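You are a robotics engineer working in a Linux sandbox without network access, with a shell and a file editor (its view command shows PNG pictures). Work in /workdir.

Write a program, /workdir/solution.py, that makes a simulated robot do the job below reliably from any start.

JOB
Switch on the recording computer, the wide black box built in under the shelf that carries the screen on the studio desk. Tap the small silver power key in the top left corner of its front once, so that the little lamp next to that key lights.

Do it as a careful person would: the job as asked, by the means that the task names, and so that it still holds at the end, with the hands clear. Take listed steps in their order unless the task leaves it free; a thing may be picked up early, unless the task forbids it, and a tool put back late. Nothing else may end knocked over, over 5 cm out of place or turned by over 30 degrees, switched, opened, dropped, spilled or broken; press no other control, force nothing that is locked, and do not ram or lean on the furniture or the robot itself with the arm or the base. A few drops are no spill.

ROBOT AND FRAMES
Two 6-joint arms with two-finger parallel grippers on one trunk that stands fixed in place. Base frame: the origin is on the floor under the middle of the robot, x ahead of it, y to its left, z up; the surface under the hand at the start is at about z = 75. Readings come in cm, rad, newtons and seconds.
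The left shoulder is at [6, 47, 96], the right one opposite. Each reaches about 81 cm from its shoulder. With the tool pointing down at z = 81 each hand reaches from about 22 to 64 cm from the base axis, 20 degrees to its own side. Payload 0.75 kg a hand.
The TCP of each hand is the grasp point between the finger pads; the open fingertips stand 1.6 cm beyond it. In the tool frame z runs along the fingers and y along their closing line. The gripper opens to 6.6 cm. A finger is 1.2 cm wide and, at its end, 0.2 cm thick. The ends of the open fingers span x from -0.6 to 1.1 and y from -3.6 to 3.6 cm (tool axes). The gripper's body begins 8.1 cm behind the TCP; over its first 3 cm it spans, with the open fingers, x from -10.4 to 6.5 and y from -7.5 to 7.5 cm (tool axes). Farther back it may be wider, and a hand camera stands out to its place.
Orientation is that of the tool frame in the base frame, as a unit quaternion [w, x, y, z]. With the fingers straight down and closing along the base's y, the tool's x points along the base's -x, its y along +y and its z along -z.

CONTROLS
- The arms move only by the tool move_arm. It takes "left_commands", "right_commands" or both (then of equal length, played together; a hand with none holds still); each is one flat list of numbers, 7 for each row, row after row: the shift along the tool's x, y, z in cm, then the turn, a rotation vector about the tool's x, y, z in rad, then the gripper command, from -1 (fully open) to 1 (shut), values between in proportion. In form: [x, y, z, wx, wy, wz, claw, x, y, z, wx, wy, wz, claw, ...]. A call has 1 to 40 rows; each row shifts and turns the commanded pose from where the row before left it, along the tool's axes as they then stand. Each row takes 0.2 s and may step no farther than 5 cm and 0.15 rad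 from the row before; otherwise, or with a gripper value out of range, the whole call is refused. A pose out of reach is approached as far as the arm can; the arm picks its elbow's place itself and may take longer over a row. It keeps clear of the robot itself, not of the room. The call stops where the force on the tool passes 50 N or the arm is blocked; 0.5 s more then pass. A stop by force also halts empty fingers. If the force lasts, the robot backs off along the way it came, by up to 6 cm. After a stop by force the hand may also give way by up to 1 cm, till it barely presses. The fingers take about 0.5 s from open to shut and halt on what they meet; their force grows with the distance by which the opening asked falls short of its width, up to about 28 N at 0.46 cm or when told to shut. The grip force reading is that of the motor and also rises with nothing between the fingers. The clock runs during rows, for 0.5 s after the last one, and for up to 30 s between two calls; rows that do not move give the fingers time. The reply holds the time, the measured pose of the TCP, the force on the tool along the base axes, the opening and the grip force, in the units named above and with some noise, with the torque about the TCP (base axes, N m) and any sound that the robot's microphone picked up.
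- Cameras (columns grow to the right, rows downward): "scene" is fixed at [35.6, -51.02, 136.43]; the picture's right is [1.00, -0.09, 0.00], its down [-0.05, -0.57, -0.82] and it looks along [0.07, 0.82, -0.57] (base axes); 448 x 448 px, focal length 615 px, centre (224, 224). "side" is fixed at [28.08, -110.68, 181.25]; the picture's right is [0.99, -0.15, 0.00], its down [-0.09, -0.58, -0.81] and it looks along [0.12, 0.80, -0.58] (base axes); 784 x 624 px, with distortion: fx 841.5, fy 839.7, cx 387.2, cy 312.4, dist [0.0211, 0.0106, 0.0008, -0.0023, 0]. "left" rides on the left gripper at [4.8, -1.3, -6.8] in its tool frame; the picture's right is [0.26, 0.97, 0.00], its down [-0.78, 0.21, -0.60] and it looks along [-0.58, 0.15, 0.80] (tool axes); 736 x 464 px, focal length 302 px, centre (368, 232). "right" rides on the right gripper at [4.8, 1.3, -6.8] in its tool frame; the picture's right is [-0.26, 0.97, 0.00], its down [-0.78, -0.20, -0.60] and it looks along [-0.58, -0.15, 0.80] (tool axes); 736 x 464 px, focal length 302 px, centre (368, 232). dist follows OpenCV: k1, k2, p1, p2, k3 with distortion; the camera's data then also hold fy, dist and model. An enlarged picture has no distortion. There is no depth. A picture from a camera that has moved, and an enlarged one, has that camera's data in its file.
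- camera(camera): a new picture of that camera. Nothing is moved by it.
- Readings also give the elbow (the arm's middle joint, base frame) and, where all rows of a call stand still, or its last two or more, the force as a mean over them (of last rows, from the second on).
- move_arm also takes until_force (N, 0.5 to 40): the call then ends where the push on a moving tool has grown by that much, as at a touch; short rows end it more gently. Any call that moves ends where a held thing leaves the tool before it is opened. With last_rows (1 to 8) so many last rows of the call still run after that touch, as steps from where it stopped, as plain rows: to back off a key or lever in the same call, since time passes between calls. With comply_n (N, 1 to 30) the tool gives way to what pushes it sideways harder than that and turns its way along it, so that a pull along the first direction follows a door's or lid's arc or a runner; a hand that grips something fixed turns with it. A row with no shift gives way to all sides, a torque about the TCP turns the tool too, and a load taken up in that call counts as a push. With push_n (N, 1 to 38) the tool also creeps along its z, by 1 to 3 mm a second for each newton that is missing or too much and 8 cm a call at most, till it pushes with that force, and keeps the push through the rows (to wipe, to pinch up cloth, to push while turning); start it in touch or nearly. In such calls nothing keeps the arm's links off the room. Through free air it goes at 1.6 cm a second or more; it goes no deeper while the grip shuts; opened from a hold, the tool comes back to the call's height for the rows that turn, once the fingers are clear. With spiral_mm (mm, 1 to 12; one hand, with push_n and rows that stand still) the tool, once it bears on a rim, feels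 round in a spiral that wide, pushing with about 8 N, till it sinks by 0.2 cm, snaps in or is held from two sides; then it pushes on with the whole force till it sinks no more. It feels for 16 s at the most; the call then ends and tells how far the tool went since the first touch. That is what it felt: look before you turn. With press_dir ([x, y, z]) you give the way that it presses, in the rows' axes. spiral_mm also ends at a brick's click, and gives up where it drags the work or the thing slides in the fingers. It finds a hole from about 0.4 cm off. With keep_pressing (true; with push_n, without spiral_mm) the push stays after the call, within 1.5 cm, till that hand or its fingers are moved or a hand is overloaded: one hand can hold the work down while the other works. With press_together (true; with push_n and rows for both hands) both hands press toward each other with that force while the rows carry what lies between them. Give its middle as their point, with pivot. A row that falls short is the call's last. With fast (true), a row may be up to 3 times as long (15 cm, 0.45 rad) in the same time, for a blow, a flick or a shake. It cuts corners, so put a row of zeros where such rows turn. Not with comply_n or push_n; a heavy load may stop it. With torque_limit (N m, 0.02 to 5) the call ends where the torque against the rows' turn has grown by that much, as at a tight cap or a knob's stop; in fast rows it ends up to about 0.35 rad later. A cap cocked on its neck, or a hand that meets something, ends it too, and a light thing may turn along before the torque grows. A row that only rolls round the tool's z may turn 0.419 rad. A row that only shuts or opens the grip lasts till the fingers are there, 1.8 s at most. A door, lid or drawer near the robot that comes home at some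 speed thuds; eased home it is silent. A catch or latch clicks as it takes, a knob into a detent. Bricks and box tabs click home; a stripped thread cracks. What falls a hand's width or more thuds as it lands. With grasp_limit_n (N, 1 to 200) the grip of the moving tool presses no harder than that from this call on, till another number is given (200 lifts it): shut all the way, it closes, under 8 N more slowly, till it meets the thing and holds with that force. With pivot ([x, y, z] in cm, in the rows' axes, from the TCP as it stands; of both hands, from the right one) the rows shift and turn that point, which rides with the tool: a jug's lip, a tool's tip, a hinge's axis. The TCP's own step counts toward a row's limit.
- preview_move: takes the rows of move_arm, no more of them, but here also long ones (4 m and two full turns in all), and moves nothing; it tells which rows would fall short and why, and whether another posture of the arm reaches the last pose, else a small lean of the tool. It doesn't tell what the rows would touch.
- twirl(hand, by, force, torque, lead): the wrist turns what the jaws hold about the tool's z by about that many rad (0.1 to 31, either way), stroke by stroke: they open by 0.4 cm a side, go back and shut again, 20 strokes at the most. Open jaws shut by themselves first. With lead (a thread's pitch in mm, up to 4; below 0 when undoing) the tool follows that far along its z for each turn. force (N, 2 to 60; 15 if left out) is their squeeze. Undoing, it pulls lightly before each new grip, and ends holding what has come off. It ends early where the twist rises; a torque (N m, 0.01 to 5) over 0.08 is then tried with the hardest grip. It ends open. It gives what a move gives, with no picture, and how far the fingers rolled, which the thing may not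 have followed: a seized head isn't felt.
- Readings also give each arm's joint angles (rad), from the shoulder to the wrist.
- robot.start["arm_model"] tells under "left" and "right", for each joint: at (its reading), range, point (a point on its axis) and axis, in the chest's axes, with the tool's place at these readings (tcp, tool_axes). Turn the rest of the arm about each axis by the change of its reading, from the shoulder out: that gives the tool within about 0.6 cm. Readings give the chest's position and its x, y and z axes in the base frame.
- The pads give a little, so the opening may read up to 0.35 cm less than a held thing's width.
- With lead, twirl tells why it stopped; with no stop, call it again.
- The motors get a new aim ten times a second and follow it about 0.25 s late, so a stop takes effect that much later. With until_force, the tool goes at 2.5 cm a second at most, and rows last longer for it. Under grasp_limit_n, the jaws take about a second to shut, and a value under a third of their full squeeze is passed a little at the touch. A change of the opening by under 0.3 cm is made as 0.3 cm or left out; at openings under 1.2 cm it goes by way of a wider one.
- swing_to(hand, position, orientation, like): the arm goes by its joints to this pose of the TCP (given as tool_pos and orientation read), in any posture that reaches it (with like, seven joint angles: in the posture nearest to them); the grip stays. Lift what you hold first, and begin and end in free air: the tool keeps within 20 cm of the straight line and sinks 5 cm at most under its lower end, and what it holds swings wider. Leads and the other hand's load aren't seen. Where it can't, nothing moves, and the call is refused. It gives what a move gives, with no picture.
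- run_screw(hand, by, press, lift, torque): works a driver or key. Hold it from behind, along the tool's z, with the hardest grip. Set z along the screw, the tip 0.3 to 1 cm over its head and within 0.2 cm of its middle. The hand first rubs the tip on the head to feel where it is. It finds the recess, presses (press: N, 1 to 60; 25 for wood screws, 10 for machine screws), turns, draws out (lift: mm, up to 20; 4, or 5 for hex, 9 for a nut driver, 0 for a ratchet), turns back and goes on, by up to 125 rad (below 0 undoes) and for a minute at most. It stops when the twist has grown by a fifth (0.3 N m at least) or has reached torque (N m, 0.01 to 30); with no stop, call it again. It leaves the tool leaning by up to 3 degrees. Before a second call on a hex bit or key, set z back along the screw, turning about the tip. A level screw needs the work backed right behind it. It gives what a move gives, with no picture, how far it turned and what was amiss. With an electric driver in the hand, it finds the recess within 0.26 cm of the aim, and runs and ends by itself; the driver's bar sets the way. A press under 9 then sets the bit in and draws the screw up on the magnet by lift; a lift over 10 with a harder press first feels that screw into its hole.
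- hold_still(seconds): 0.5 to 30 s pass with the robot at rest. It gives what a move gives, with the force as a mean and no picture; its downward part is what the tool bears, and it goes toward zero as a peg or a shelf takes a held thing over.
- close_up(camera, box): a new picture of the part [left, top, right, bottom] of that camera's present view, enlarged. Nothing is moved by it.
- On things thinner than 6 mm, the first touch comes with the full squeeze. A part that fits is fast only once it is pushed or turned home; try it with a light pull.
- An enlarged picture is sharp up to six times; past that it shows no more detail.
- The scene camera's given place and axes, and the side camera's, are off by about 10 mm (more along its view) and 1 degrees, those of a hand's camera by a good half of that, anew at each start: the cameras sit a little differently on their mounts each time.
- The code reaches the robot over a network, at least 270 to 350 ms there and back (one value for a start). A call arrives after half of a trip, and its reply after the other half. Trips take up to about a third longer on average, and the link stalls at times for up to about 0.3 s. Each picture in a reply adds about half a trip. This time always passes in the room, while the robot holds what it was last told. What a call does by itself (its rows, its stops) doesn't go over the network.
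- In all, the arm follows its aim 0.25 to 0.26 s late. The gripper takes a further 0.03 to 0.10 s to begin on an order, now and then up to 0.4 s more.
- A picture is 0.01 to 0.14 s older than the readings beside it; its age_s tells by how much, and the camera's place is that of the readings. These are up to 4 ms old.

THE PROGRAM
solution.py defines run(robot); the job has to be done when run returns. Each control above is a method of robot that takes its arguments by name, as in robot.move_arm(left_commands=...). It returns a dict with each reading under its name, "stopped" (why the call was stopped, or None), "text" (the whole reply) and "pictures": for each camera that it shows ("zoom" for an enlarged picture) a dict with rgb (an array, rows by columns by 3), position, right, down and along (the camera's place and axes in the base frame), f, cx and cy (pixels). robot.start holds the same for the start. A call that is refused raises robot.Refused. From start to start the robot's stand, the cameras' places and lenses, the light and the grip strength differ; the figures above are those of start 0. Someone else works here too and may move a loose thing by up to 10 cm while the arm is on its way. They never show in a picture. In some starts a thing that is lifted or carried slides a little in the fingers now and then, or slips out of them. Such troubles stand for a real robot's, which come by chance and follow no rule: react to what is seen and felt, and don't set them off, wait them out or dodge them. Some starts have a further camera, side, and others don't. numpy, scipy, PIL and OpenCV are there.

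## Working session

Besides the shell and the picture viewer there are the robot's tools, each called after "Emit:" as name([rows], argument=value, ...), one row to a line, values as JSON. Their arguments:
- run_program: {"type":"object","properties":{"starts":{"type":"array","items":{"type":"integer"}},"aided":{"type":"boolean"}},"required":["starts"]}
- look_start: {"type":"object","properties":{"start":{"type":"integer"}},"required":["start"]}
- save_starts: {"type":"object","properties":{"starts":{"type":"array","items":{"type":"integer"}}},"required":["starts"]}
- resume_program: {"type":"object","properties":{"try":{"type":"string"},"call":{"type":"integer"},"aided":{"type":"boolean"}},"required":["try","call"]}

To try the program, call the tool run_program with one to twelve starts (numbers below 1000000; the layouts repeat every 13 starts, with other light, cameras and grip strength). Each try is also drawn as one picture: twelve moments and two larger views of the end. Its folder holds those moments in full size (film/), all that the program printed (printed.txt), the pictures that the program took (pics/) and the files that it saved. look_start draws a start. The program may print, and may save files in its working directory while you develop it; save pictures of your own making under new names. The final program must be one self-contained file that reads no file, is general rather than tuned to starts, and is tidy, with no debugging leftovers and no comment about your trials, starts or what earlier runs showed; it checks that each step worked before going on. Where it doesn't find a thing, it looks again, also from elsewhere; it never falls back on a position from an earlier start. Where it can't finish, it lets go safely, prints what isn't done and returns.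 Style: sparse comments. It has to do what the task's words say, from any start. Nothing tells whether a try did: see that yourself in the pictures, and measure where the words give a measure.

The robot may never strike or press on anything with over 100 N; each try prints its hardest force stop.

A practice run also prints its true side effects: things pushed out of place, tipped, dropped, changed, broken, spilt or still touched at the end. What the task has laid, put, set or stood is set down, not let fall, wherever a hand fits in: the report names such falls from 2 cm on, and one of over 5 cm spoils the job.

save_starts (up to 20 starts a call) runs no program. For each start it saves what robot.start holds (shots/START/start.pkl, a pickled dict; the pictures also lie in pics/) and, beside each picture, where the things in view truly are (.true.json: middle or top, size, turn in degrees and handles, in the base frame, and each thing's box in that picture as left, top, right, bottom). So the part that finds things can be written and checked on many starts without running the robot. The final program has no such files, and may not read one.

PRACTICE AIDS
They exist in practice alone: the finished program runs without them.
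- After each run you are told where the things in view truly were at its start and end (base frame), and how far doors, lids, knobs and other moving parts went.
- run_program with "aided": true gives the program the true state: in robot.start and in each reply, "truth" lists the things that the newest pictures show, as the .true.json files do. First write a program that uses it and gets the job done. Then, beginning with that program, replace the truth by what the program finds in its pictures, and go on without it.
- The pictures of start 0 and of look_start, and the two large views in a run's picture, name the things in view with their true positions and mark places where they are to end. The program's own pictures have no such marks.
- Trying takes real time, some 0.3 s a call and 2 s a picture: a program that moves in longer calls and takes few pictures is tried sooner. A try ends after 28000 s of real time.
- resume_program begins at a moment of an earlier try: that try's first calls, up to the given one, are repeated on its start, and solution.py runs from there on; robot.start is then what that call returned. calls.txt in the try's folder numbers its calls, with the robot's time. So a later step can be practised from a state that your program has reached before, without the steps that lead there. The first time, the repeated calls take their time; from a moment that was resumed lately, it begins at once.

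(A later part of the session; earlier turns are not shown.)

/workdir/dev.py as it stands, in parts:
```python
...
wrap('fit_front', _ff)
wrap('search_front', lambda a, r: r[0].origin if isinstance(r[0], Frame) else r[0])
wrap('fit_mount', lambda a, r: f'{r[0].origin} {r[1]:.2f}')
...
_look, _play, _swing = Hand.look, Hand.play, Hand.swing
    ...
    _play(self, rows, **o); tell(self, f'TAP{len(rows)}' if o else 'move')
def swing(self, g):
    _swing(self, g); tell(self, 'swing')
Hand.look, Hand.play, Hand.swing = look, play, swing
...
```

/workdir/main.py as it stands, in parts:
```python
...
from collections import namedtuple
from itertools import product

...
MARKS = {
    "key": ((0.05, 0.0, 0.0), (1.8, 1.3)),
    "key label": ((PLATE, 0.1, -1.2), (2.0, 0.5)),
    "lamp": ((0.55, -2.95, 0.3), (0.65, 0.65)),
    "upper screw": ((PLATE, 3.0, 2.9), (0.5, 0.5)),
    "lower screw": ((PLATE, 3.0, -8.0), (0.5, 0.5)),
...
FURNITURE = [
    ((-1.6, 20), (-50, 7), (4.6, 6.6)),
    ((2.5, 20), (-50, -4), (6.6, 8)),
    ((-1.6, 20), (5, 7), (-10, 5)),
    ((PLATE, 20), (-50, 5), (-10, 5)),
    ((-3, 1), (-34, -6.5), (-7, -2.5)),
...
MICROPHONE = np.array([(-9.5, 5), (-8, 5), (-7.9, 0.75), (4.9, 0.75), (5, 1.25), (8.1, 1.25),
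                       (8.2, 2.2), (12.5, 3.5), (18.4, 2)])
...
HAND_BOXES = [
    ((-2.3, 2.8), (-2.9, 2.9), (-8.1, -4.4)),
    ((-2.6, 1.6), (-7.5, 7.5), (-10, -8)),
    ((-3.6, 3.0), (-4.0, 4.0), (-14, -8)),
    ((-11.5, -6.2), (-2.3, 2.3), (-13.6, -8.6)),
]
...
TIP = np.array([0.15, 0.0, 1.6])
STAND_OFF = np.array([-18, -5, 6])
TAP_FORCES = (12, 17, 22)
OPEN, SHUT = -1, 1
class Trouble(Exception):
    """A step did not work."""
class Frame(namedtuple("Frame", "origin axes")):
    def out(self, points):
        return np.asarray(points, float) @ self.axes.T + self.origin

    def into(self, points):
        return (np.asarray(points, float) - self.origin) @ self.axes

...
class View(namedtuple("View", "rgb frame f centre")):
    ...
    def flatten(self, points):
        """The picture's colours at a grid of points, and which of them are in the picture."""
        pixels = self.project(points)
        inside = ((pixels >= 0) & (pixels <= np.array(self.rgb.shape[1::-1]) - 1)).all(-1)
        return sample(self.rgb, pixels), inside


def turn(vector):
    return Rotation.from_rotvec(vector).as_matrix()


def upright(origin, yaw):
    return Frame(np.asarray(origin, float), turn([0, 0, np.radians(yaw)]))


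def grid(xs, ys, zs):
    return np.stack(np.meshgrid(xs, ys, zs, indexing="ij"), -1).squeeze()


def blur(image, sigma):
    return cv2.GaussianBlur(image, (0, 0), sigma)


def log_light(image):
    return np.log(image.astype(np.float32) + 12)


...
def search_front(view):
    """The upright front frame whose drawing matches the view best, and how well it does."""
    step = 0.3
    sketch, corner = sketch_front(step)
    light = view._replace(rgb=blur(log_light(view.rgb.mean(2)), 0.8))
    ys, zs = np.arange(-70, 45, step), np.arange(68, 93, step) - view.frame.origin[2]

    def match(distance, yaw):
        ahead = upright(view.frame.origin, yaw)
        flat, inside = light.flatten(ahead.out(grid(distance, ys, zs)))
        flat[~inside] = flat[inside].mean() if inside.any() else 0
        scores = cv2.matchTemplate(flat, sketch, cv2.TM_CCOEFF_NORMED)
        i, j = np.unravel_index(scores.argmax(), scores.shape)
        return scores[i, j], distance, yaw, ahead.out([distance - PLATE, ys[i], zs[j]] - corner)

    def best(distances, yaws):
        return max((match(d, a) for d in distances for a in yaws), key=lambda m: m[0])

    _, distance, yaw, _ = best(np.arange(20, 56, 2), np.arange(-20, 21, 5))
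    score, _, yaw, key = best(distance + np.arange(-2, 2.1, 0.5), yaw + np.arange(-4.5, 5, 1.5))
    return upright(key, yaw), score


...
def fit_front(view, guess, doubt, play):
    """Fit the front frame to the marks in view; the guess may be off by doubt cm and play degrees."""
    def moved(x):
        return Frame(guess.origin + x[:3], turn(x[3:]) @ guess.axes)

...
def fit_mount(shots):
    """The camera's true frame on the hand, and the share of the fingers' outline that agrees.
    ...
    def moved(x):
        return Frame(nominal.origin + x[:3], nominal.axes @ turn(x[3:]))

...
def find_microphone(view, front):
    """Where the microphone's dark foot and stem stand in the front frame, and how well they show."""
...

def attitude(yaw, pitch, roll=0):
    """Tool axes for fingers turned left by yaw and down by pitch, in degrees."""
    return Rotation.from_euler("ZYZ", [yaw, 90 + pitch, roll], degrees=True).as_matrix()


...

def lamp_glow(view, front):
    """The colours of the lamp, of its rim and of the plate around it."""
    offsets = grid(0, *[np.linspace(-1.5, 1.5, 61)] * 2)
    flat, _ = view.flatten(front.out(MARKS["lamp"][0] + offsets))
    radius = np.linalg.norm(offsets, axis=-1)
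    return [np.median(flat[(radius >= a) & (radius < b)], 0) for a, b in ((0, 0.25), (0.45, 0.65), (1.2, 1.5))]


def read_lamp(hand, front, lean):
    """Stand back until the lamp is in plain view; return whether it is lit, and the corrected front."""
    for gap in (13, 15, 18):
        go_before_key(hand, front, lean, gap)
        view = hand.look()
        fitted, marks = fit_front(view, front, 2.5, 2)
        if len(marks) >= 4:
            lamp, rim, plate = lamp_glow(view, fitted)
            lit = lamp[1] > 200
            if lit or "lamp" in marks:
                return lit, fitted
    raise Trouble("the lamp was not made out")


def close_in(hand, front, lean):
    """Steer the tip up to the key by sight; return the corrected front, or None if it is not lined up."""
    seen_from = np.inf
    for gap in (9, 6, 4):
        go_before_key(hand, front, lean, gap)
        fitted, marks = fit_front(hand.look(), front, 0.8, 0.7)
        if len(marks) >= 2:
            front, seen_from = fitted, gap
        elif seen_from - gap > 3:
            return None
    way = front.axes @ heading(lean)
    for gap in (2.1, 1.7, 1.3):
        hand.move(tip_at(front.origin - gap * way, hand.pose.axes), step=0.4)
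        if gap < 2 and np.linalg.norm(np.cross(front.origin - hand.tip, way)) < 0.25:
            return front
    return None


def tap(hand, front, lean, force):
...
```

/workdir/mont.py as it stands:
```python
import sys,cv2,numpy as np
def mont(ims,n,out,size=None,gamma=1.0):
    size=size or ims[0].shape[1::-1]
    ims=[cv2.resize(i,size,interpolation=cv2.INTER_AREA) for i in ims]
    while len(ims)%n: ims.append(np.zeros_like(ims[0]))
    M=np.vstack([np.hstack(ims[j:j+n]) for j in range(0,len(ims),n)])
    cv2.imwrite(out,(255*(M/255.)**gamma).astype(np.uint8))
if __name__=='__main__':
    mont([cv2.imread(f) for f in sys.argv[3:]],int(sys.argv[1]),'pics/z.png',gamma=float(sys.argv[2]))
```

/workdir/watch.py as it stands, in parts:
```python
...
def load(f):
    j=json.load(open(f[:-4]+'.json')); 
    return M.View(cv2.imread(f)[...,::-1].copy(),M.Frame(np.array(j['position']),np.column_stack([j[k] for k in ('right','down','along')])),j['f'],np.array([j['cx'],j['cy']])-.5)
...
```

```bash
cd /workdir && cp main.py main_v2.py && python - <<'EOF'
s=open('main.py').read()
i=s.index('def attitude(')
head=s[:i]
head=head.replace('STAND_OFF = np.array([-18, -5, 6])\n','')
head=head.replace('''def turn(vector):''','''def view_of(picture):
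    axes = Rotation.from_matrix(np.column_stack([picture[k] for k in ("right", "down", "along")]))
    frame = Frame(np.array(picture["position"]), axes.as_matrix())
    return View(picture["rgb"], frame, picture["f"], np.array([picture["cx"], picture["cy"]]) - 0.5)


def turn(vector):''')
tail='''def lamp_glow(view, front):
    """How much bluer the plate is close round the lamp than farther out."""
    offsets = grid(0, *[np.linspace(-1.5, 1.5, 61)] * 2)
    flat, _ = view.flatten(front.out(MARKS["lamp"][0] + offsets))
    blue = blur(log_light(flat[..., 2]) - log_light(flat[..., 0]), 1.5)
    radius = np.linalg.norm(offsets, axis=-1)
    return np.percentile(blue[abs(radius - 0.6) < 0.1], 65) - np.median(blue[radius > 1.3])


def attitude(yaw, pitch, roll=0):
    """Tool axes for fingers turned left by yaw and down by pitch, in degrees."""
    return Rotation.from_euler("ZYZ", [yaw, 90 + pitch, roll], degrees=True).as_matrix()


def heading(lean):
    """The way the fingertip travels, in the front frame: squarer to the key than the fingers point."""
    return attitude(lean[0] / 2, lean[1])[:, 2]


def tip_at(point, axes):
    return Frame(np.asarray(point, float) - axes @ TIP, axes)


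def rows_between(start, goal, grip, step):
    spin = Rotation.from_matrix(start.axes.T @ goal.axes).as_rotvec()
    shift = start.into(goal.origin)
    count = int(np.ceil(max(np.linalg.norm(shift) / step, np.linalg.norm(spin) / 0.08, 1)))
    return [[*shift @ turn(spin * i / count) / count, *spin / count, grip] for i in range(count)]


def hand_points(side):
    camera_y = (0.0, 2.6) if side == "right" else (-2.6, 0.0)
    boxes = HAND_BOXES + [((3, 6.6), camera_y, (-9, -6.2))]
    return np.vstack([grid(*(np.linspace(*span, 5) for span in box)).reshape(-1, 3) for box in boxes])


def clearance(points, microphone):
    """Least distance of points in the front frame from the furniture and the microphone."""
    gaps = [np.linalg.norm(points - np.clip(points, *np.transpose(box)), axis=1).min() for box in FURNITURE]
    heights = np.arange(MICROPHONE[0, 0], MICROPHONE[-1, 0], 0.5)
    outside = np.linalg.norm(points[:, :2] - microphone, axis=1)[:, None] - np.interp(heights, *MICROPHONE.T)
    return min(*gaps, np.hypot(np.maximum(outside, 0), points[:, 2:] - heights).min())


def spare_reach(model, chest, tip, axes):
    """How much farther the forearm could stretch, with the upper arm leaning out to its stop."""
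    shoulder, elbow, wrist = (np.array(model["point"][i]) for i in (1, 3, 5))
    upper = turn(np.multiply(model["axis"][1], model["range"][1][1] - model["at"][1])) @ (elbow - shoulder)
    wanted = chest.into(tip - axes[:, 2] * (np.linalg.norm(model["tcp"] - wrist) + TIP[2])) - shoulder
    needed = np.hypot(np.hypot(*wanted[:2]) - np.hypot(*upper[:2]), wanted[2] - upper[2])
    return np.linalg.norm(wrist - elbow) - needed


def choose_lean(hand, front, microphone):
    """The least cost in room and reach for this hand at the key, and the attitude that has it."""
    start = hand.robot.start
    chest = Frame(np.array(start["chest position"]), np.transpose(start["chest axes"]))
    body = hand_points(hand.side) - TIP

    def cost(lean):
        axes, way = attitude(*lean), heading(lean)
        room = min(clearance(body @ axes.T + depth * way, microphone) for depth in (0.4, -2.5, -6, -11))
        if room < 0.3:
            return np.inf
        reach = spare_reach(start["arm_model"][hand.side], chest, front.origin, front.axes @ axes)
        return np.exp(-room / 0.6) + np.exp((0.9 - reach) / 0.6) + 0.0004 * lean[2]

    return min((cost(lean), lean) for lean in product(range(0, 41, 2), (10, 15, 20), range(0, 76, 15)))


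class Hand:
    """One arm. Moves count from the measured pose, which cancels the joints' steady lag."""

    def __init__(self, robot, side):
        self.robot, self.side = robot, side
        self.reading = robot.start
        self.grip = OPEN
        self.mount = None
        self.way_back = []
        self.attempts = 0

    @property
    def pose(self):
        w, x, y, z = self.reading[f"{self.side}_orientation"]
        axes = Rotation.from_quat([x, y, z, w]).as_matrix()
        return Frame(np.array(self.reading[f"{self.side}_tool_pos"]), axes)

    @property
    def tip(self):
        return self.pose.out(TIP)

    @property
    def joints(self):
        return list(self.reading[f"{self.side}_joint angles"])

    def play(self, rows, **options):
        self.reading = self.robot.move_arm(**{f"{self.side}_commands": np.ravel(rows).tolist()}, **options)

    def check(self, goal):
        if self.reading["stopped"]:
            raise Trouble(f"the {self.side} hand was stopped ({self.reading['stopped']})")
        if np.linalg.norm(self.pose.origin - goal.origin) > 6:
            raise Trouble(f"the {self.side} hand fell short")

    def move(self, goal, step=2.5):
        self.play(rows_between(self.pose, goal, self.grip, step))
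        self.check(goal)

    def swing(self, goal, like):
        x, y, z, w = Rotation.from_matrix(goal.axes).as_quat().tolist()
        self.reading = self.robot.swing_to(hand=self.side, position=goal.origin.tolist(),
                                           orientation=[w, x, y, z], like=like)
        self.check(goal)

    def withdraw(self):
        while self.way_back:
            self.way_back.pop()()

    def set_grip(self, grip):
        self.grip = grip
        self.play([[0] * 6 + [grip]] * 2)

    def look(self):
        view = view_of(self.robot.camera(camera=self.side)["pictures"][self.side])
        if self.mount is None:
            return view
        return view._replace(frame=Frame(self.pose.out(self.mount.origin), self.pose.axes @ self.mount.axes))

    def calibrate(self):
        """Find the camera's true seat from the outline of the fingers, open and then shut."""
        self.mount, shots = None, []
        for grip in (OPEN, SHUT):
            self.set_grip(grip)
            view = self.look()
            on_hand = Frame(self.pose.into(view.frame.origin), self.pose.axes.T @ view.frame.axes)
            shots.append((view._replace(frame=on_hand), self.reading[f"{self.side}_width"]))
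        mount, agreement = fit_mount(shots)
        if agreement > 0.65 and shots[-1][1] < 0.3:
            self.mount = mount


class Lookout:
    """Watches with the scene camera whether the microphone is moved."""

    def __init__(self, robot, desk):
        self.robot, self.desk = robot, desk
        self.place, self.certainty = self.look()

    def look(self):
        return find_microphone(view_of(self.robot.camera(camera="scene")["pictures"]["scene"]), self.desk)

    def check(self):
        place, certainty = self.look()
        if min(certainty, self.certainty) > 0.55 and np.linalg.norm(place - self.place) > 2.5:
            raise Trouble("the microphone was moved")


def survey(hands):
    """Look over the desk, from one place after another, for the front and the microphone."""
    for side, yaw, pitch, height in OUTLOOKS:
        hand = hands[side]
        hand.grip = SHUT
        hand.move(Frame(np.array([34, hand.pose.origin[1], height]), attitude(yaw, pitch)))
        view = hand.look()
        front, marks = fit_front(view, search_front(view), 9.5, 4)
        if len(marks) >= 6:
            microphone, certainty = find_microphone(view, front)
            if certainty > 0.4:
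                return front, microphone
    raise Trouble("the computer's front and the microphone before it were not found")


def stand_ready(hand, idle, desk, lane):
    """Draw both hands back, park the idle one and calibrate the other over the bare desk."""
    down = attitude(desk.yaw, 88)
    for each in (hand, idle):
        x, y, z = desk.into(each.pose.origin)
        each.move(Frame(desk.out([min(x, -29), y, z]), down))
    x, y, z = desk.into(idle.pose.origin)
    idle.move(Frame(desk.out([x, max(y, 24) if idle.side == "left" else min(y, lane - 33), z]), down))
    for aside in (-2, -5, 1):
        hand.move(Frame(desk.out([-29, lane + aside, 9]), down))
        hand.calibrate()
        if hand.mount is not None:
            return
    raise Trouble("the fingertips were not made out in the hand's camera")


def face_front(hand, desk, lane, lean):
    """Swing the hand up before the computer and find the front in its own camera."""
    axes = desk.axes @ attitude(lean[0], 22, lean[2])
    stand_off = tip_at(desk.out([-18, lane, 6]), axes)
    hand.way_back.append(partial(hand.swing, hand.pose, hand.joints))
    hand.swing(stand_off, hand.joints[:4] + [0, 0, 0])
    hand.way_back.append(partial(hand.move, stand_off, 1.2))
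    for elsewhere in (None, (-19, lane - 4, 6), (-21, lane, 8)):
        if elsewhere:
            hand.move(tip_at(desk.out(elsewhere), axes))
        front, marks = fit_front(hand.look(), desk, 5, 4)
        if len(marks) >= 5:
            return front
    raise Trouble("the computer's front was not found from close by")


def before_key(front, lean, gap):
    return tip_at(front.out(-gap * heading(lean)), front.axes @ attitude(*lean))


def read_lamp(hand, front, lean):
    """Stand back until the lamp is in plain view; return whether it is lit, and the corrected front."""
    for gap in (13, 15, 18):
        hand.move(before_key(front, lean, gap), 0.8)
        view = hand.look()
        fitted, marks = fit_front(view, front, 2.5, 2)
        lit = lamp_glow(view, fitted) > 0.3
        if len(marks) >= 4 and (lit or "lamp" in marks):
            return lit, fitted
    raise Trouble("the lamp was not made out")


def close_in(hand, front, lean):
    """Steer the tip up to the key by sight; return the corrected front, or None if it is not lined up."""
    seen_from = 13
    for gap in (9, 6, 4):
        hand.move(before_key(front, lean, gap), 0.8)
        fitted, marks = fit_front(hand.look(), front, 0.8, 0.7)
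        if len(marks) >= 2:
            front, seen_from = fitted, gap
        elif seen_from - gap > 4:
            return None
    way = front.axes @ heading(lean)
    for gap in (2.1, 1.7, 1.3):
        hand.move(tip_at(front.origin - gap * way, hand.pose.axes), 0.4)
        if gap < 2 and np.linalg.norm(np.cross(front.origin - hand.tip, way)) < 0.25:
            return front
    return None


def tap(hand, front, lean, force):
    way = front.axes @ heading(lean)
    deep = tip_at(front.origin + 1.2 * way, hand.pose.axes)
    press = rows_between(hand.pose, deep, SHUT, 0.13)
    # Joint friction makes the hand sink as it turns back, so the release also lifts.
    release = rows_between(deep, deep._replace(origin=deep.origin - 4 * way + [0, 0, 1]), SHUT, 1.6)
    hand.play(press + release, until_force=force, last_rows=len(release))


def light_lamp(hand, front, lean, lookout):
    """Tap the key, and try more firmly only while the lamp is seen to stay dark."""
    hand.way_back.append(partial(hand.move, before_key(front, lean, 14), 0.8))
    lit, front = read_lamp(hand, front, lean)
    for force in TAP_FORCES:
        if lit:
            break
        lookout.check()
        aim = close_in(hand, front, lean)
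        if aim is not None:
            tap(hand, aim, lean, force)
        lit, front = read_lamp(hand, front, lean)
    if not lit:
        raise Trouble("the lamp stayed dark")


def switch_on(robot, hands):
    front, microphone = survey(hands)
    desk = upright(front.origin, front.yaw)
    lookout = Lookout(robot, desk)
    plans = {hand: choose_lean(hand, desk, microphone) for hand in hands.values()}
    hand, idle = sorted(plans, key=lambda each: plans[each][0] + COST_LIMIT * each.attempts)
    cost, lean = plans[hand]
    if np.isinf(cost):
        raise Trouble("the microphone leaves no room for a hand at the key")
    hand.attempts += 1
    lane = min(microphone[1] - 12, -5)
    stand_ready(hand, idle, desk, lane)
    lookout.check()
    front = face_front(hand, desk, lane, lean)
    cost, lean = choose_lean(hand, front, microphone)
    if cost > COST_LIMIT:
        raise Trouble(f"the key is out of the {hand.side} hand's reach")
    light_lamp(hand, front, lean, lookout)


def run(robot):
    hands = {side: Hand(robot, side) for side in ("right", "left")}

    def succeeds(step, *arguments):
        try:
            step(*arguments)
        except (Trouble, robot.Refused) as trouble:
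            print(f"Broke off: {trouble}.")
            return False
        return True

    for _ in range(3):
        lit = succeeds(switch_on, robot, hands)
        clear = all(succeeds(hand.withdraw) for hand in hands.values())
        if lit or not clear:
            break
    print("The recording computer is on." if lit else "Not done: the computer's lamp was not seen to light.")
    if not clear:
        print("Not done: the hand could not be drawn all the way back.")
'''
s=head+tail
s=s.replace('from itertools import product','from functools import partial\nfrom itertools import product')
s=s.replace('TAP_FORCES =','''# Where to look over the desk from: hand, yaw, pitch and height.
OUTLOOKS = [("right", 20, 48, 100), ("right", 5, 52, 105), ("right", 40, 45, 98),
            ("left", -20, 48, 100), ("right", -20, 48, 100), ("left", 10, 48, 100)]
COST_LIMIT = 5
TAP_FORCES =''')
s=s.replace('''matches the view best, and how well it does."""''','''matches the view best."""''')
s=s.replace('''    score, _, yaw, key = best(''','''    _, _, yaw, key = best(''').replace('return upright(key, yaw), score','return upright(key, yaw)')
open('main.py','w').write(s)
d=open('dev.py').read()
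d=d.replace("lambda a, r: r[0].origin if isinstance(r[0], Frame) else r[0]","lambda a, r: r.origin").replace("def swing(self, g):\n    _swing(self, g)","def swing(self, g, like):\n    _swing(self, g, like)")
open('dev.py','w').write(d)
EOF
cat main.py dev.py > solution.py; python - <<'EOF'
import glob,pickle,numpy as np,main as M
def V(v): return M.View(v[0],M.Frame(*v[1]),v[2],v[3])
for d in sorted(glob.glob('runs/00[46]_start*')):
    log=pickle.load(open(d+'/log.pkl','rb'))
    print(d,[round(float(M.lamp_glow(V(a[0]),M.Frame(*r[0]))),2) for n,a,r in log if n=='fit_front'])
EOF
```

```text
runs/004_start0 [0.09, 0.03, 0.01, 0.01, 0.04, 0.01, 0.68]
runs/004_start3 [0.06, 0.04, 0.03, 0.02, -0.02, -0.03, 0.05]
runs/004_start4 [0.06, 0.01, 0.01, 0.01, 0.01, 0.02, 0.71]
runs/006_start1 [0.06, 0.02, 0.01, 0.01, 0.01, 0.01, 0.69]
runs/006_start10 [0.07, 0.03, 0.02, 0.01, 0.01, 0.02, 0.78]
runs/006_start11 [0.07, 0.03, 0.02, 0.02, 0.02, 0.02, 0.78]
runs/006_start12 [0.12, 0.04, 0.02, 0.02, 0.01, 0.02, 0.74]
runs/006_start2 [0.05]
runs/006_start3 [0.03, 0.04, 0.04, 0.03, -0.02, -0.03, 0.74]
runs/006_start5 [0.07, 0.05, 0.03, 0.04, 0.04, 0.03, 0.77]
runs/006_start6 [-0.0, 0.02, 0.0, 0.01, 0.02, 0.02, 0.66]
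runs/006_start7 [0.08, 0.03, 0.03, 0.02, 0.03, -0.03, 0.78]
runs/006_start8 [0.08, 0.03, 0.01, 0.02, 0.03, 0.02, 0.81]
runs/006_start9 [0.13, 0.01, 0.05, 0.02, -0.06, -0.02, 0.79]
```

Emit:
run_program(starts=[2,15,17,30,43,16])

```text
start 2: the program ran to its end; ended at 51 s after 31 calls; force stops 0; side effects: none; picture: runs/007_start2/film.png
truly, at the start (base frame, cm): recording computer power button middle [64.0, -36.4, 85.4], slid to -0.0 (shut 0.0, open 0.3); desk microphone middle [55.3, -28.1, 89.8], turned -5.0 degrees; escape key middle [29.9, -68.8, 77.3], slid to -0.0 (shut 0.0, open 0.3); microphone lead middle [59.0, -40.2, 76.3]; recording computer phantom power switch middle [62.0, -44.3, 80.4], turned to -0.0 degrees (shut 0.0, open 50.0); recording computer gain knob middle [62.0, -52.3, 81.1], turned to -0.0 degrees (shut 0.0, open 270.0)
truly, at the end (base frame, cm): recording computer power button middle [64.0, -36.4, 85.4], slid to -0.0 (shut 0.0, open 0.3); desk microphone middle [55.3, -28.1, 89.8], turned -5.0 degrees; microphone lead middle [59.0, -40.2, 76.3]; recording computer phantom power switch middle [62.0, -44.3, 80.4], turned to -0.0 degrees (shut 0.0, open 50.0); recording computer gain knob middle [62.0, -52.3, 81.1], turned to -0.0 degrees (shut 0.0, open 270.0); escape key middle [29.9, -68.8, 77.3], slid to -0.0 (shut 0.0, open 0.3); recording computer monitor knob middle [61.3, -59.8, 81.1], turned to 135.0 degrees (shut 0.0, open 270.0); recording computer phones knob middle [60.7, -67.2, 81.1], turned to 135.0 degrees (shut 0.0, open 270.0); trackball middle [47.0, -74.1, 78.0], turned -25.0 degrees; space bar middle [29.3, -79.7, 77.3], slid to -0.0 (shut 0.0, open 0.3)
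truly, parts that move: recording computer power button slides from 0 (shut) to 3 (open) mm: -0 at the start, -0 to -0 on the way, -0 at the end; escape key slides from 0 (shut) to 3 (open) mm: -0 at the start, -0 to -0 on the way, -0 at the end; recording computer phantom power switch turns from 0 (shut) to 50 (open) degrees: -0 at the start, -0 to -0 on the way, -0 at the end; recording computer gain knob turns from 0 (shut) to 270 (open) degrees: -0 at the start, -0 to -0 on the way, -0 at the end; recording computer monitor knob turns from 0 (shut) to 270 (open) degrees: 135 at the start, 135 to 135 on the way, 135 at the end; recording computer phones knob turns from 0 (shut) to 270 (open) degrees: 135 at the start, 135 to 135 on the way, 135 at the end; space bar slides from 0 (shut) to 3 (open) mm: -0 at the start, -0 to -0 on the way, -0 at the end
The recording computer is on.

start 15: the program ran to its end; ended at 53 s after 31 calls; force stops 0; side effects: none; picture: runs/007_start15/film.png
truly, at the start (base frame, cm): recording computer power button middle [64.0, -36.4, 85.4], slid to -0.0 (shut 0.0, open 0.3); desk microphone middle [55.3, -28.1, 89.8], turned -5.0 degrees; recording computer phantom power switch middle [62.0, -44.3, 80.4], turned to -0.0 degrees (shut 0.0, open 50.0); recording computer gain knob middle [62.0, -52.3, 81.1], turned to -0.0 degrees (shut 0.0, open 270.0); escape key middle [29.9, -68.8, 77.3], slid to -0.0 (shut 0.0, open 0.3); microphone lead middle [59.0, -40.2, 76.3]; recording computer monitor knob middle [61.3, -59.8, 81.1], turned to 135.0 degrees (shut 0.0, open 270.0); recording computer phones knob middle [60.7, -67.2, 81.1], turned to 135.0 degrees (shut 0.0, open 270.0); trackball middle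 [47.0, -74.1, 78.0], turned -25.0 degrees
truly, at the end (base frame, cm): recording computer power button middle [64.0, -36.4, 85.4], slid to -0.0 (shut 0.0, open 0.3); desk microphone middle [55.3, -28.1, 89.8], turned -5.0 degrees; microphone lead middle [59.0, -40.2, 76.3]; recording computer phantom power switch middle [62.0, -44.3, 80.4], turned to -0.0 degrees (shut 0.0, open 50.0); escape key middle [29.9, -68.8, 77.3], slid to -0.0 (shut 0.0, open 0.3); recording computer gain knob middle [62.0, -52.3, 81.1], turned to -0.0 degrees (shut 0.0, open 270.0); trackball middle [47.0, -74.1, 78.0], turned -25.0 degrees; space bar middle [29.3, -79.7, 77.3], slid to -0.0 (shut 0.0, open 0.3)
truly, parts that move: recording computer power button slides from 0 (shut) to 3 (open) mm: -0 at the start, -0 to -0 on the way, -0 at the end; recording computer phantom power switch turns from 0 (shut) to 50 (open) degrees: -0 at the start, -0 to -0 on the way, -0 at the end; recording computer gain knob turns from 0 (shut) to 270 (open) degrees: -0 at the start, -0 to -0 on the way, -0 at the end; escape key slides from 0 (shut) to 3 (open) mm: -0 at the start, -0 to -0 on the way, -0 at the end; recording computer monitor knob turns from 0 (shut) to 270 (open) degrees: 135 at the start, 135 to 135 on the way, 135 at the end; recording computer phones knob turns from 0 (shut) to 270 (open) degrees: 135 at the start, 135 to 135 on the way, 135 at the end; space bar slides from 0 (shut) to 3 (open) mm: -0 at the start, -0 to -0 on the way, -0 at the end
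The recording computer is on.

start 17: the program ran to its end; ended at 56 s after 31 calls; force stops 0; side effects: none; picture: runs/007_start17/film.png
truly, at the start (base frame, cm): recording computer power button middle [63.5, 4.5, 84.8], slid to -0.0 (shut 0.0, open 0.3); escape key middle [30.0, -28.6, 76.7], slid to -0.0 (shut 0.0, open 0.3); recording computer monitor knob middle [61.3, -18.9, 80.5], turned to 135.0 degrees (shut 0.0, open 270.0); trackball middle [47.3, -33.5, 77.4], turned -24.0 degrees; recording computer gain knob middle [61.8, -11.5, 80.5], turned to -0.0 degrees (shut 0.0, open 270.0); desk microphone middle [54.6, 12.6, 89.2], turned -4.0 degrees; recording computer phones knob middle [60.8, -26.4, 80.5], turned to 135.0 degrees (shut 0.0, open 270.0); recording computer phantom power switch middle [61.7, -3.4, 79.8], turned to -0.0 degrees (shut 0.0, open 50.0); microphone lead middle [58.6, 0.5, 75.7]; space bar middle [29.7, -39.6, 76.7], slid to -0.0 (shut 0.0, open 0.3); computer keyboard middle [34.3, -47.7, 76.2], turned -92.0 degrees; enter key middle [29.3, -52.6, 76.7], slid to -0.0 (shut 0.0, open 0.3); wide screen middle [75.1, -28.9, 112.8], turned -94.0 degrees
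truly, at the end (base frame, cm): recording computer power button middle [63.5, 4.5, 84.8], slid to -0.0 (shut 0.0, open 0.3); desk microphone middle [54.6, 12.6, 89.2], turned -4.0 degrees; microphone lead middle [58.6, 0.5, 75.7]; recording computer phantom power switch middle [61.7, -3.4, 79.8], turned to -0.0 degrees (shut 0.0, open 50.0); recording computer gain knob middle [61.8, -11.5, 80.5], turned to -0.0 degrees (shut 0.0, open 270.0); escape key middle [30.0, -28.6, 76.7], slid to -0.0 (shut 0.0, open 0.3); recording computer monitor knob middle [61.3, -18.9, 80.5], turned to 135.0 degrees (shut 0.0, open 270.0); trackball middle [47.3, -33.5, 77.4], turned -24.0 degrees; recording computer phones knob middle [60.8, -26.4, 80.5], turned to 135.0 degrees (shut 0.0, open 270.0); space bar middle [29.7, -39.6, 76.7], slid to -0.0 (shut 0.0, open 0.3)
truly, parts that move: recording computer power button slides from 0 (shut) to 3 (open) mm: -0 at the start, -0 to -0 on the way, -0 at the end; escape key slides from 0 (shut) to 3 (open) mm: -0 at the start, -0 to -0 on the way, -0 at the end; recording computer monitor knob turns from 0 (shut) to 270 (open) degrees: 135 at the start, 135 to 135 on the way, 135 at the end; recording computer gain knob turns from 0 (shut) to 270 (open) degrees: -0 at the start, -0 to -0 on the way, -0 at the end; recording computer phones knob turns from 0 (shut) to 270 (open) degrees: 135 at the start, 135 to 135 on the way, 135 at the end; recording computer phantom power switch turns from 0 (shut) to 50 (open) degrees: -0 at the start, -0 to -0 on the way, -0 at the end; space bar slides from 0 (shut) to 3 (open) mm: -0 at the start, -0 to -0 on the way, -0 at the end; enter key slides from 0 (shut) to 3 (open) mm: -0 at the start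, -0 to -0 on the way, -0 at the end
The recording computer is on.

start 30: the program ran to its end; ended at 55 s after 31 calls; force stops 0; side effects: none; picture: runs/007_start30/film.png
truly, at the start (base frame, cm): recording computer power button middle [63.5, 4.5, 84.8], slid to -0.0 (shut 0.0, open 0.3); desk microphone middle [54.6, 12.6, 89.2], turned -4.0 degrees; escape key middle [30.0, -28.6, 76.7], slid to -0.0 (shut 0.0, open 0.3); recording computer gain knob middle [61.8, -11.5, 80.5], turned to -0.0 degrees (shut 0.0, open 270.0); recording computer phantom power switch middle [61.7, -3.4, 79.8], turned to -0.0 degrees (shut 0.0, open 50.0); space bar middle [29.7, -39.6, 76.7], slid to -0.0 (shut 0.0, open 0.3); trackball middle [47.3, -33.5, 77.4], turned -24.0 degrees; recording computer monitor knob middle [61.3, -18.9, 80.5], turned to 135.0 degrees (shut 0.0, open 270.0); microphone lead middle [58.6, 0.5, 75.7]
truly, at the end (base frame, cm): recording computer power button middle [63.5, 4.5, 84.8], slid to -0.0 (shut 0.0, open 0.3); desk microphone middle [54.6, 12.6, 89.2], turned -4.0 degrees; microphone lead middle [58.6, 0.5, 75.7]; recording computer phantom power switch middle [61.7, -3.4, 79.8], turned to -0.0 degrees (shut 0.0, open 50.0); recording computer gain knob middle [61.8, -11.5, 80.5], turned to -0.0 degrees (shut 0.0, open 270.0); escape key middle [30.0, -28.6, 76.7], slid to -0.0 (shut 0.0, open 0.3); recording computer monitor knob middle [61.3, -18.9, 80.5], turned to 135.0 degrees (shut 0.0, open 270.0); trackball middle [47.3, -33.5, 77.4], turned -24.0 degrees; recording computer phones knob middle [60.8, -26.4, 80.5], turned to 135.0 degrees (shut 0.0, open 270.0)
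truly, parts that move: recording computer power button slides from 0 (shut) to 3 (open) mm: -0 at the start, -0 to -0 on the way, -0 at the end; escape key slides from 0 (shut) to 3 (open) mm: -0 at the start, -0 to -0 on the way, -0 at the end; recording computer gain knob turns from 0 (shut) to 270 (open) degrees: -0 at the start, -0 to -0 on the way, -0 at the end; recording computer phantom power switch turns from 0 (shut) to 50 (open) degrees: -0 at the start, -0 to -0 on the way, -0 at the end; space bar slides from 0 (shut) to 3 (open) mm: -0 at the start, -0 to -0 on the way, -0 at the end; recording computer monitor knob turns from 0 (shut) to 270 (open) degrees: 135 at the start, 135 to 135 on the way, 135 at the end; recording computer phones knob turns from 0 (shut) to 270 (open) degrees: 135 at the start, 135 to 135 on the way, 135 at the end
The recording computer is on.

start 43: the program ran to its end; ended at 55 s after 31 calls; force stops 0; side effects: none; picture: runs/007_start43/film.png
truly, at the start (base frame, cm): recording computer power button middle [63.5, 4.5, 84.8], slid to -0.0 (shut 0.0, open 0.3); desk microphone middle [54.6, 12.6, 89.2], turned -4.0 degrees; escape key middle [30.0, -28.6, 76.7], slid to -0.0 (shut 0.0, open 0.3); recording computer gain knob middle [61.8, -11.4, 80.5], turned to -0.0 degrees (shut 0.0, open 270.0); recording computer phantom power switch middle [61.7, -3.4, 79.8], turned to -0.0 degrees (shut 0.0, open 50.0); recording computer monitor knob middle [61.3, -18.9, 80.5], turned to 135.0 degrees (shut 0.0, open 270.0); trackball middle [47.3, -33.5, 77.4], turned -24.0 degrees; microphone lead middle [58.6, 0.5, 75.7]; recording computer phones knob middle [60.8, -26.4, 80.5], turned to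 135.0 degrees (shut 0.0, open 270.0); space bar middle [29.7, -39.6, 76.7], slid to -0.0 (shut 0.0, open 0.3)
truly, at the end (base frame, cm): recording computer power button middle [63.5, 4.5, 84.8], slid to -0.0 (shut 0.0, open 0.3); desk microphone middle [54.6, 12.6, 89.2], turned -4.0 degrees; microphone lead middle [58.6, 0.5, 75.7]; recording computer phantom power switch middle [61.7, -3.4, 79.8], turned to -0.0 degrees (shut 0.0, open 50.0); recording computer gain knob middle [61.8, -11.4, 80.5], turned to -0.0 degrees (shut 0.0, open 270.0); escape key middle [30.0, -28.6, 76.7], slid to -0.0 (shut 0.0, open 0.3); recording computer monitor knob middle [61.3, -18.9, 80.5], turned to 135.0 degrees (shut 0.0, open 270.0); trackball middle [47.3, -33.5, 77.4], turned -24.0 degrees; recording computer phones knob middle [60.8, -26.4, 80.5], turned to 135.0 degrees (shut 0.0, open 270.0)
truly, parts that move: recording computer power button slides from 0 (shut) to 3 (open) mm: -0 at the start, -0 to -0 on the way, -0 at the end; escape key slides from 0 (shut) to 3 (open) mm: -0 at the start, -0 to -0 on the way, -0 at the end; recording computer gain knob turns from 0 (shut) to 270 (open) degrees: -0 at the start, -0 to -0 on the way, -0 at the end; recording computer phantom power switch turns from 0 (shut) to 50 (open) degrees: -0 at the start, -0 to -0 on the way, -0 at the end; recording computer monitor knob turns from 0 (shut) to 270 (open) degrees: 135 at the start, 135 to 135 on the way, 135 at the end; recording computer phones knob turns from 0 (shut) to 270 (open) degrees: 135 at the start, 135 to 135 on the way, 135 at the end; space bar slides from 0 (shut) to 3 (open) mm: -0 at the start, -0 to -0 on the way, -0 at the end
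The recording computer is on.

start 16: the program ran to its end; ended at 54 s after 31 calls; force stops 0; side effects: none; picture: runs/007_start16/film.png
truly, at the start (base frame, cm): recording computer power button middle [62.7, 8.1, 84.0], slid to -0.0 (shut 0.0, open 0.3); desk microphone middle [52.9, 15.0, 88.4], turned 3.0 degrees; escape key middle [33.5, -28.8, 75.9], slid to -0.0 (shut 0.0, open 0.3); recording computer gain knob middle [62.9, -8.0, 79.7], turned to -0.0 degrees (shut 0.0, open 270.0); recording computer monitor knob middle [63.4, -15.4, 79.7], turned to 135.0 degrees (shut 0.0, open 270.0); recording computer phantom power switch middle [61.9, 0.0, 79.0], turned to -0.0 degrees (shut 0.0, open 50.0); trackball middle [51.3, -31.6, 76.6], turned -17.0 degrees; recording computer phones knob middle [63.8, -22.9, 79.7], turned to 135.0 degrees (shut 0.0, open 270.0); microphone lead middle [58.3, 3.6, 74.9]; space bar middle [34.5, -39.8, 75.9], slid to -0.0 (shut 0.0, open 0.3); computer keyboard middle [40.1, -47.3, 75.4], turned -85.0 degrees; wide screen middle [78.2, -23.6, 112.0], turned -87.0 degrees
truly, at the end (base frame, cm): recording computer power button middle [62.7, 8.1, 84.0], slid to -0.0 (shut 0.0, open 0.3); desk microphone middle [52.9, 15.0, 88.4], turned 3.0 degrees; escape key middle [33.5, -28.8, 75.9], slid to -0.0 (shut 0.0, open 0.3); space bar middle [34.5, -39.8, 75.9], slid to -0.0 (shut 0.0, open 0.3); trackball middle [51.3, -31.6, 76.6], turned -17.0 degrees; computer keyboard middle [40.1, -47.3, 75.4], turned -85.0 degrees; microphone lead middle [58.3, 3.6, 74.9]; recording computer phantom power switch middle [61.9, 0.0, 79.0], turned to -0.0 degrees (shut 0.0, open 50.0); enter key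 middle [35.7, -52.7, 75.9], slid to -0.0 (shut 0.0, open 0.3); recording computer gain knob middle [62.9, -8.0, 79.7], turned to -0.0 degrees (shut 0.0, open 270.0); desk mat middle [44.6, -54.8, 74.6], turned 5.0 degrees; headphone amplifier left knob middle [67.9, -51.7, 77.7], turned to 0.0 degrees (shut 0.0, open 270.0)
truly, parts that move: recording computer power button slides from 0 (shut) to 3 (open) mm: -0 at the start, -0 to -0 on the way, -0 at the end; escape key slides from 0 (shut) to 3 (open) mm: -0 at the start, -0 to -0 on the way, -0 at the end; recording computer gain knob turns from 0 (shut) to 270 (open) degrees: -0 at the start, -0 to -0 on the way, -0 at the end; recording computer monitor knob turns from 0 (shut) to 270 (open) degrees: 135 at the start, 135 to 135 on the way, 135 at the end; recording computer phantom power switch turns from 0 (shut) to 50 (open) degrees: -0 at the start, -0 to -0 on the way, -0 at the end; recording computer phones knob turns from 0 (shut) to 270 (open) degrees: 135 at the start, 135 to 135 on the way, 135 at the end; space bar slides from 0 (shut) to 3 (open) mm: -0 at the start, -0 to -0 on the way, -0 at the end; headphone amplifier left knob turns from 0 (shut) to 270 (open) degrees: 0 at the start, 0 to 0 on the way, 0 at the end
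The recording computer is on.
```

```bash
cd /workdir && python summ.py 007; for n in 2 17 30 43 16; do echo == $n; grep -B1 "TAP" runs/007_start$n/log.txt | cut -c1-130; grep "choose\|find_mic\|swing" runs/007_start$n/log.txt | sed 's/np.float..//' | cut -c1-130; done
```

```text
007_start2 ('right', (0.01, (22, 10, 15))) 0.7s mount [0.93] marks [6, 8, 7, 7, 6, 6, 6] [('[-1.59 -0.42  0.25]', "] None ['a touch in row 17;  24', 'heard: click']")]
       [0.02] | [0.68] | The recording computer is on.
007_start15 ('right', (0.01, (22, 10, 15))) 0.7s mount [0.88] marks [6, 9, 7, 7, 6, 6, 6] [('[-1.59 -0.43  0.21]', "] None ['a touch in row 18;  24', 'heard: click']")]
       [0.01] | [0.8] | The recording computer is on.
007_start16 ('left', (0.20, (6, 20, 75))) 0.7s mount [0.93] marks [9, 7, 7, 7, 5, 3, 5] [('[-1.56 -0.07  0.58]', "] None ['a touch in row 14;  24', 'heard: click']")]
       [0.04] | [0.68] | The recording computer is on.
007_start17 ('right', (0.85, (40, 20, 30))) 0.7s mount [0.87] marks [11, 9, 7, 7, 6, 5, 8] [('[-1.44 -0.57  0.48]', "] None ['a touch in row 15;  23', 'heard: click']")]
       [0.01] | [0.63] | The recording computer is on.
007_start30 ('right', (0.95, (40, 20, 30))) 0.7s mount [0.88] marks [11, 9, 8, 8, 7, 6, 8] [('[-1.52 -0.62  0.57]', "] None ['a touch in row 14;  24', 'heard: click']")]
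       [0.02] | [0.74] | The recording computer is on.
007_start43 ('right', (1.06, (40, 20, 30))) 0.8s mount [0.91] marks [11, 7, 8, 8, 7, 5, 8] [('[-1.51 -0.48  0.52]', "] None ['a touch in row 16;  24', 'heard: click']")]
       [0.02] | [0.76] | The recording computer is on.
== 2
    move right 35.8 tip [-1.59 -0.42  0.25] F [-13.4, -1.4, 7.1] [ 0.12  0.61  0.    2.07 -0.26 -0.96  0.35] None []
    TAP26 right 41.1 tip [-3.69 -0.82  0.52] F [12.9, 2.8, -11.4] [ 0.12  0.56  0.    2.15 -0.26 -0.97  0.35] None ['a touch in ro
find_microphone (array([-9.75,  7.  ]), (0.7674308)) 0.1s
find_microphone (array([-10.75,  11.5 ]), (0.7356417)) 0.1s
choose_lean ('right', ((0.016690028366594493), (22, 10, 15))) 0.8s
choose_lean ('left', ((4.415411349772023e+22), (0, 10, 60))) 0.7s
find_microphone (array([-10.75,  11.5 ]), (0.7296728)) 0.1s
    swing right 20.7 tip [-17.69  -5.08   6.59] F [3.0, 2.8, 7.1] [ 0.04 -0.05  0.    2.58 -0.47 -0.6   0.54] None []
choose_lean ('right', ((0.0166900283657346), (22, 10, 15))) 0.7s
find_microphone (array([-10.75,  11.5 ]), (0.732137)) 0.1s
    swing right 51.0 tip [-27.63  -7.47   7.14] F [-0.5, -0.7, -10.1] [ 0.2  -0.13  0.    2.09 -0.01  1.19  0.28] None []
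== 17
    move right 40.1 tip [-1.44 -0.57  0.48] F [-10.9, -6.2, 9.9] [ 0.77  1.06  0.    0.95  1.21 -0.13 -0.64] None []
    TAP25 right 45.0 tip [-3.69 -1.08  0.66] F [13.9, 7.5, -14.3] [ 0.79  0.98  0.    1.09  1.01 -0.16 -0.43] None ['a touch in ro
find_microphone (array([-9.5,  7. ]), (0.85399264)) 0.1s
find_microphone (array([-8.,  8.]), (0.5806932)) 0.1s
choose_lean ('right', ((0.1903286033795742), (36, 20, 30))) 0.8s
choose_lean ('left', ((1.1008853288183778), (2, 20, 75))) 0.7s
find_microphone (array([-8.,  8.]), (0.5749054)) 0.1s
    swing right 23.7 tip [-18.11  -5.43   3.1 ] F [9.0, 12.0, -8.7] [ 1.01  0.58  0.    1.8   0.95 -0.53 -0.16] None []
choose_lean ('right', ((0.8562581171422838), (40, 20, 30))) 0.7s
find_microphone (array([-8.,  8.]), (0.5754666)) 0.1s
    swing right 55.5 tip [-28.75  -8.68   5.69] F [-12.8, -19.6, -3.9] [ 1.01  0.67  0.    1.03 -0.03  1.44  1.1 ] None []
== 30
    move right 39.9 tip [-1.52 -0.62  0.57] F [-10.7, -4.4, 11.7] [ 0.77  1.05  0.    0.96  1.13 -0.13 -0.56] None []
    TAP26 right 44.7 tip [-3.88 -1.34  0.77] F [14.6, 8.8, -13.2] [ 0.79  0.96  0.    1.12  0.95 -0.16 -0.37] None ['a touch in ro
find_microphone (array([-9.5,  7. ]), (0.8624194)) 0.1s
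find_microphone (array([-10.5,   7.5]), (0.86317784)) 0.1s
choose_lean ('right', ((0.29699224101005195), (40, 20, 30))) 0.7s
choose_lean ('left', ((0.9722327163949529), (2, 20, 75))) 0.7s
find_microphone (array([-10.5,   7.5]), (0.8626795)) 0.1s
    swing right 23.7 tip [-18.27  -5.31   3.06] F [9.4, 11.3, -8.6] [ 0.98  0.57  0.    1.79  0.81 -0.46 -0.08] None []
choose_lean ('right', ((0.9508595363065864), (40, 20, 30))) 0.7s
find_microphone (array([-10.  ,   8.75]), (0.6486933)) 0.1s
    swing right 55.1 tip [-28.57  -8.13   6.29] F [-10.9, -19.1, -4.3] [ 1.01  0.7   0.    0.96 -0.02  1.49  1.09] None []
== 43
    move right 39.4 tip [-1.51 -0.48  0.52] F [-12.0, -5.4, 11.4] [ 0.77  1.06  0.    0.95  1.05 -0.12 -0.49] None []
    TAP26 right 44.6 tip [-3.89 -0.93  0.61] F [15.0, 9.3, -12.7] [ 0.79  0.98  0.    1.1   0.83 -0.15 -0.26] None ['a touch in ro
find_microphone (array([-9.5,  7. ]), (0.851394)) 0.1s
find_microphone (array([-11.25,   5.  ]), (0.7667124)) 0.1s
choose_lean ('right', ((0.34386976580896644), (40, 20, 30))) 0.8s
choose_lean ('left', ((1.8923942939286313), (2, 20, 75))) 0.7s
find_microphone (array([-11.25,   5.  ]), (0.76135904)) 0.1s
    swing right 23.1 tip [-18.45  -5.25   2.92] F [8.9, 12.5, -8.8] [ 0.96  0.58  0.    1.81  0.69 -0.46  0.01] None []
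choose_lean ('right', ((1.0670009874073012), (40, 20, 30))) 0.8s
find_microphone (array([-11.25,   5.  ]), (0.76218396)) 0.1s
    swing right 55.1 tip [-28.42  -8.83   5.75] F [-11.8, -19.9, -2.5] [ 0.99  0.68  0.    1.02 -0.02  1.45  1.06] None []
== 16
    move left 39.5 tip [-1.56 -0.07  0.58] F [-15.9, 17.1, 5.3] [ 0.87  1.02  0.    1.   -1.42  0.92  0.48] None []
    TAP26 left 44.4 tip [-4.   -0.09  1.07] F [15.7, -17.7, -8.7] [ 0.91  0.96  0.    1.11 -1.42  0.95  0.51] None ['a touch in ro
find_microphone (array([-9.25,  7.25]), (0.8124882)) 0.1s
find_microphone (array([-9.25,  6.5 ]), (0.5235923)) 0.1s
choose_lean ('right', ((13.766453715235471), (38, 20, 30))) 0.7s
choose_lean ('left', ((0.20983811715050696), (6, 20, 75))) 0.8s
find_microphone (array([-10.5,   4.5]), (0.3342354)) 0.1s
    swing left 23.2 tip [-17.6   -5.22   6.01] F [1.6, -4.7, 3.0] [ 1.18  0.84  0.    1.19 -1.27  1.26  0.63] None []
choose_lean ('left', ((0.20407736523833786), (6, 20, 75))) 0.7s
find_microphone (array([-10.75,   3.5 ]), (0.2658925)) 0.1s
    swing left 53.8 tip [-29.04  -8.01   6.95] F [-12.9, 21.1, -6.3] [ 1.04  0.81  0.    0.72 -0.04  1.61  1.15] None []
```

View /workdir/pics/z.png

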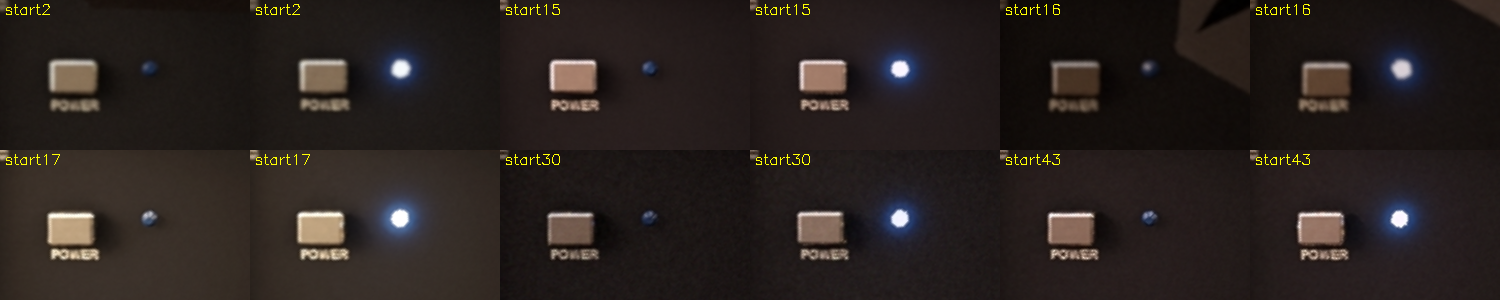

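View /workdir/runs/007_start30/film.png

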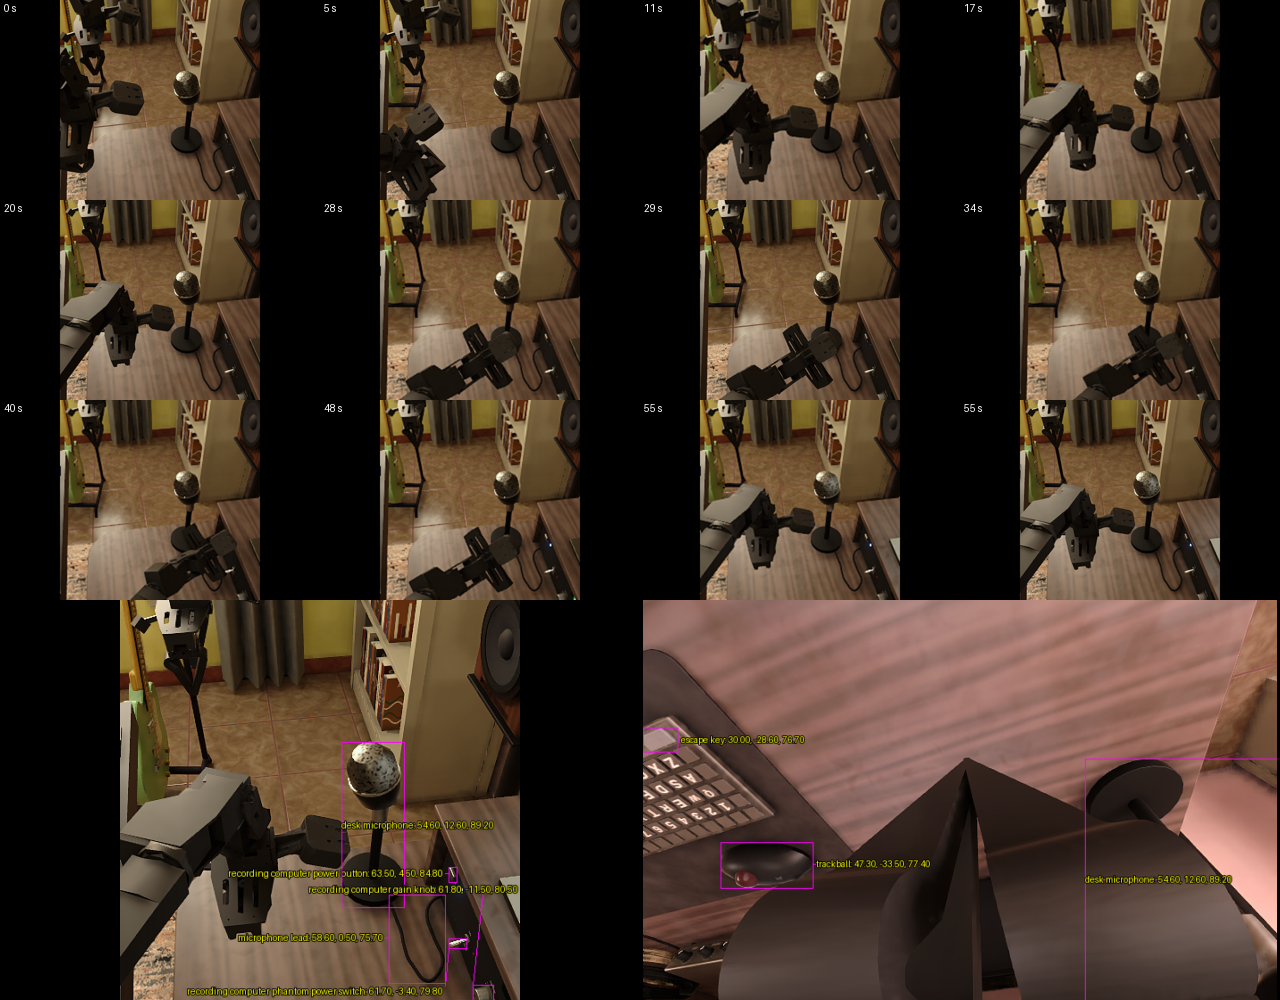

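```bash
cd /workdir && cp main.py main_v3.py && python - <<'EOF'
s=open('main.py').read()
s=s.replace("for gap in (9, 6, 4):","for gap in (9, 6, 4, 2.5):")
s=s.replace("for gap in (2.1, 1.7, 1.3):","for gap in (1.8, 1.5, 1.2):").replace("if gap < 2 and np.linalg","if np.linalg")
open('main.py','w').write(s)
EOF
cat > t2.py <<'EOF'

def tap(hand, front, lean, force):
    way = front.axes @ heading(lean)
    deep = tip_at(front.origin + 1.2 * way, hand.pose.axes)
    press = rows_between(hand.pose, deep, SHUT, 0.13)
    release = rows_between(deep, deep._replace(origin=deep.origin - 4 * way + [0, 0, 1]), SHUT, 1.6)
    hand.play(press, until_force=force)
    fit_front(hand.look(), front, 0.8, 0.7)
    hand.robot.close_up(camera=hand.side, box=[270, 110, 470, 236])
    hand.play(release)
EOF
cat main.py t2.py dev.py > solution.py
```

```text
(no output)
```

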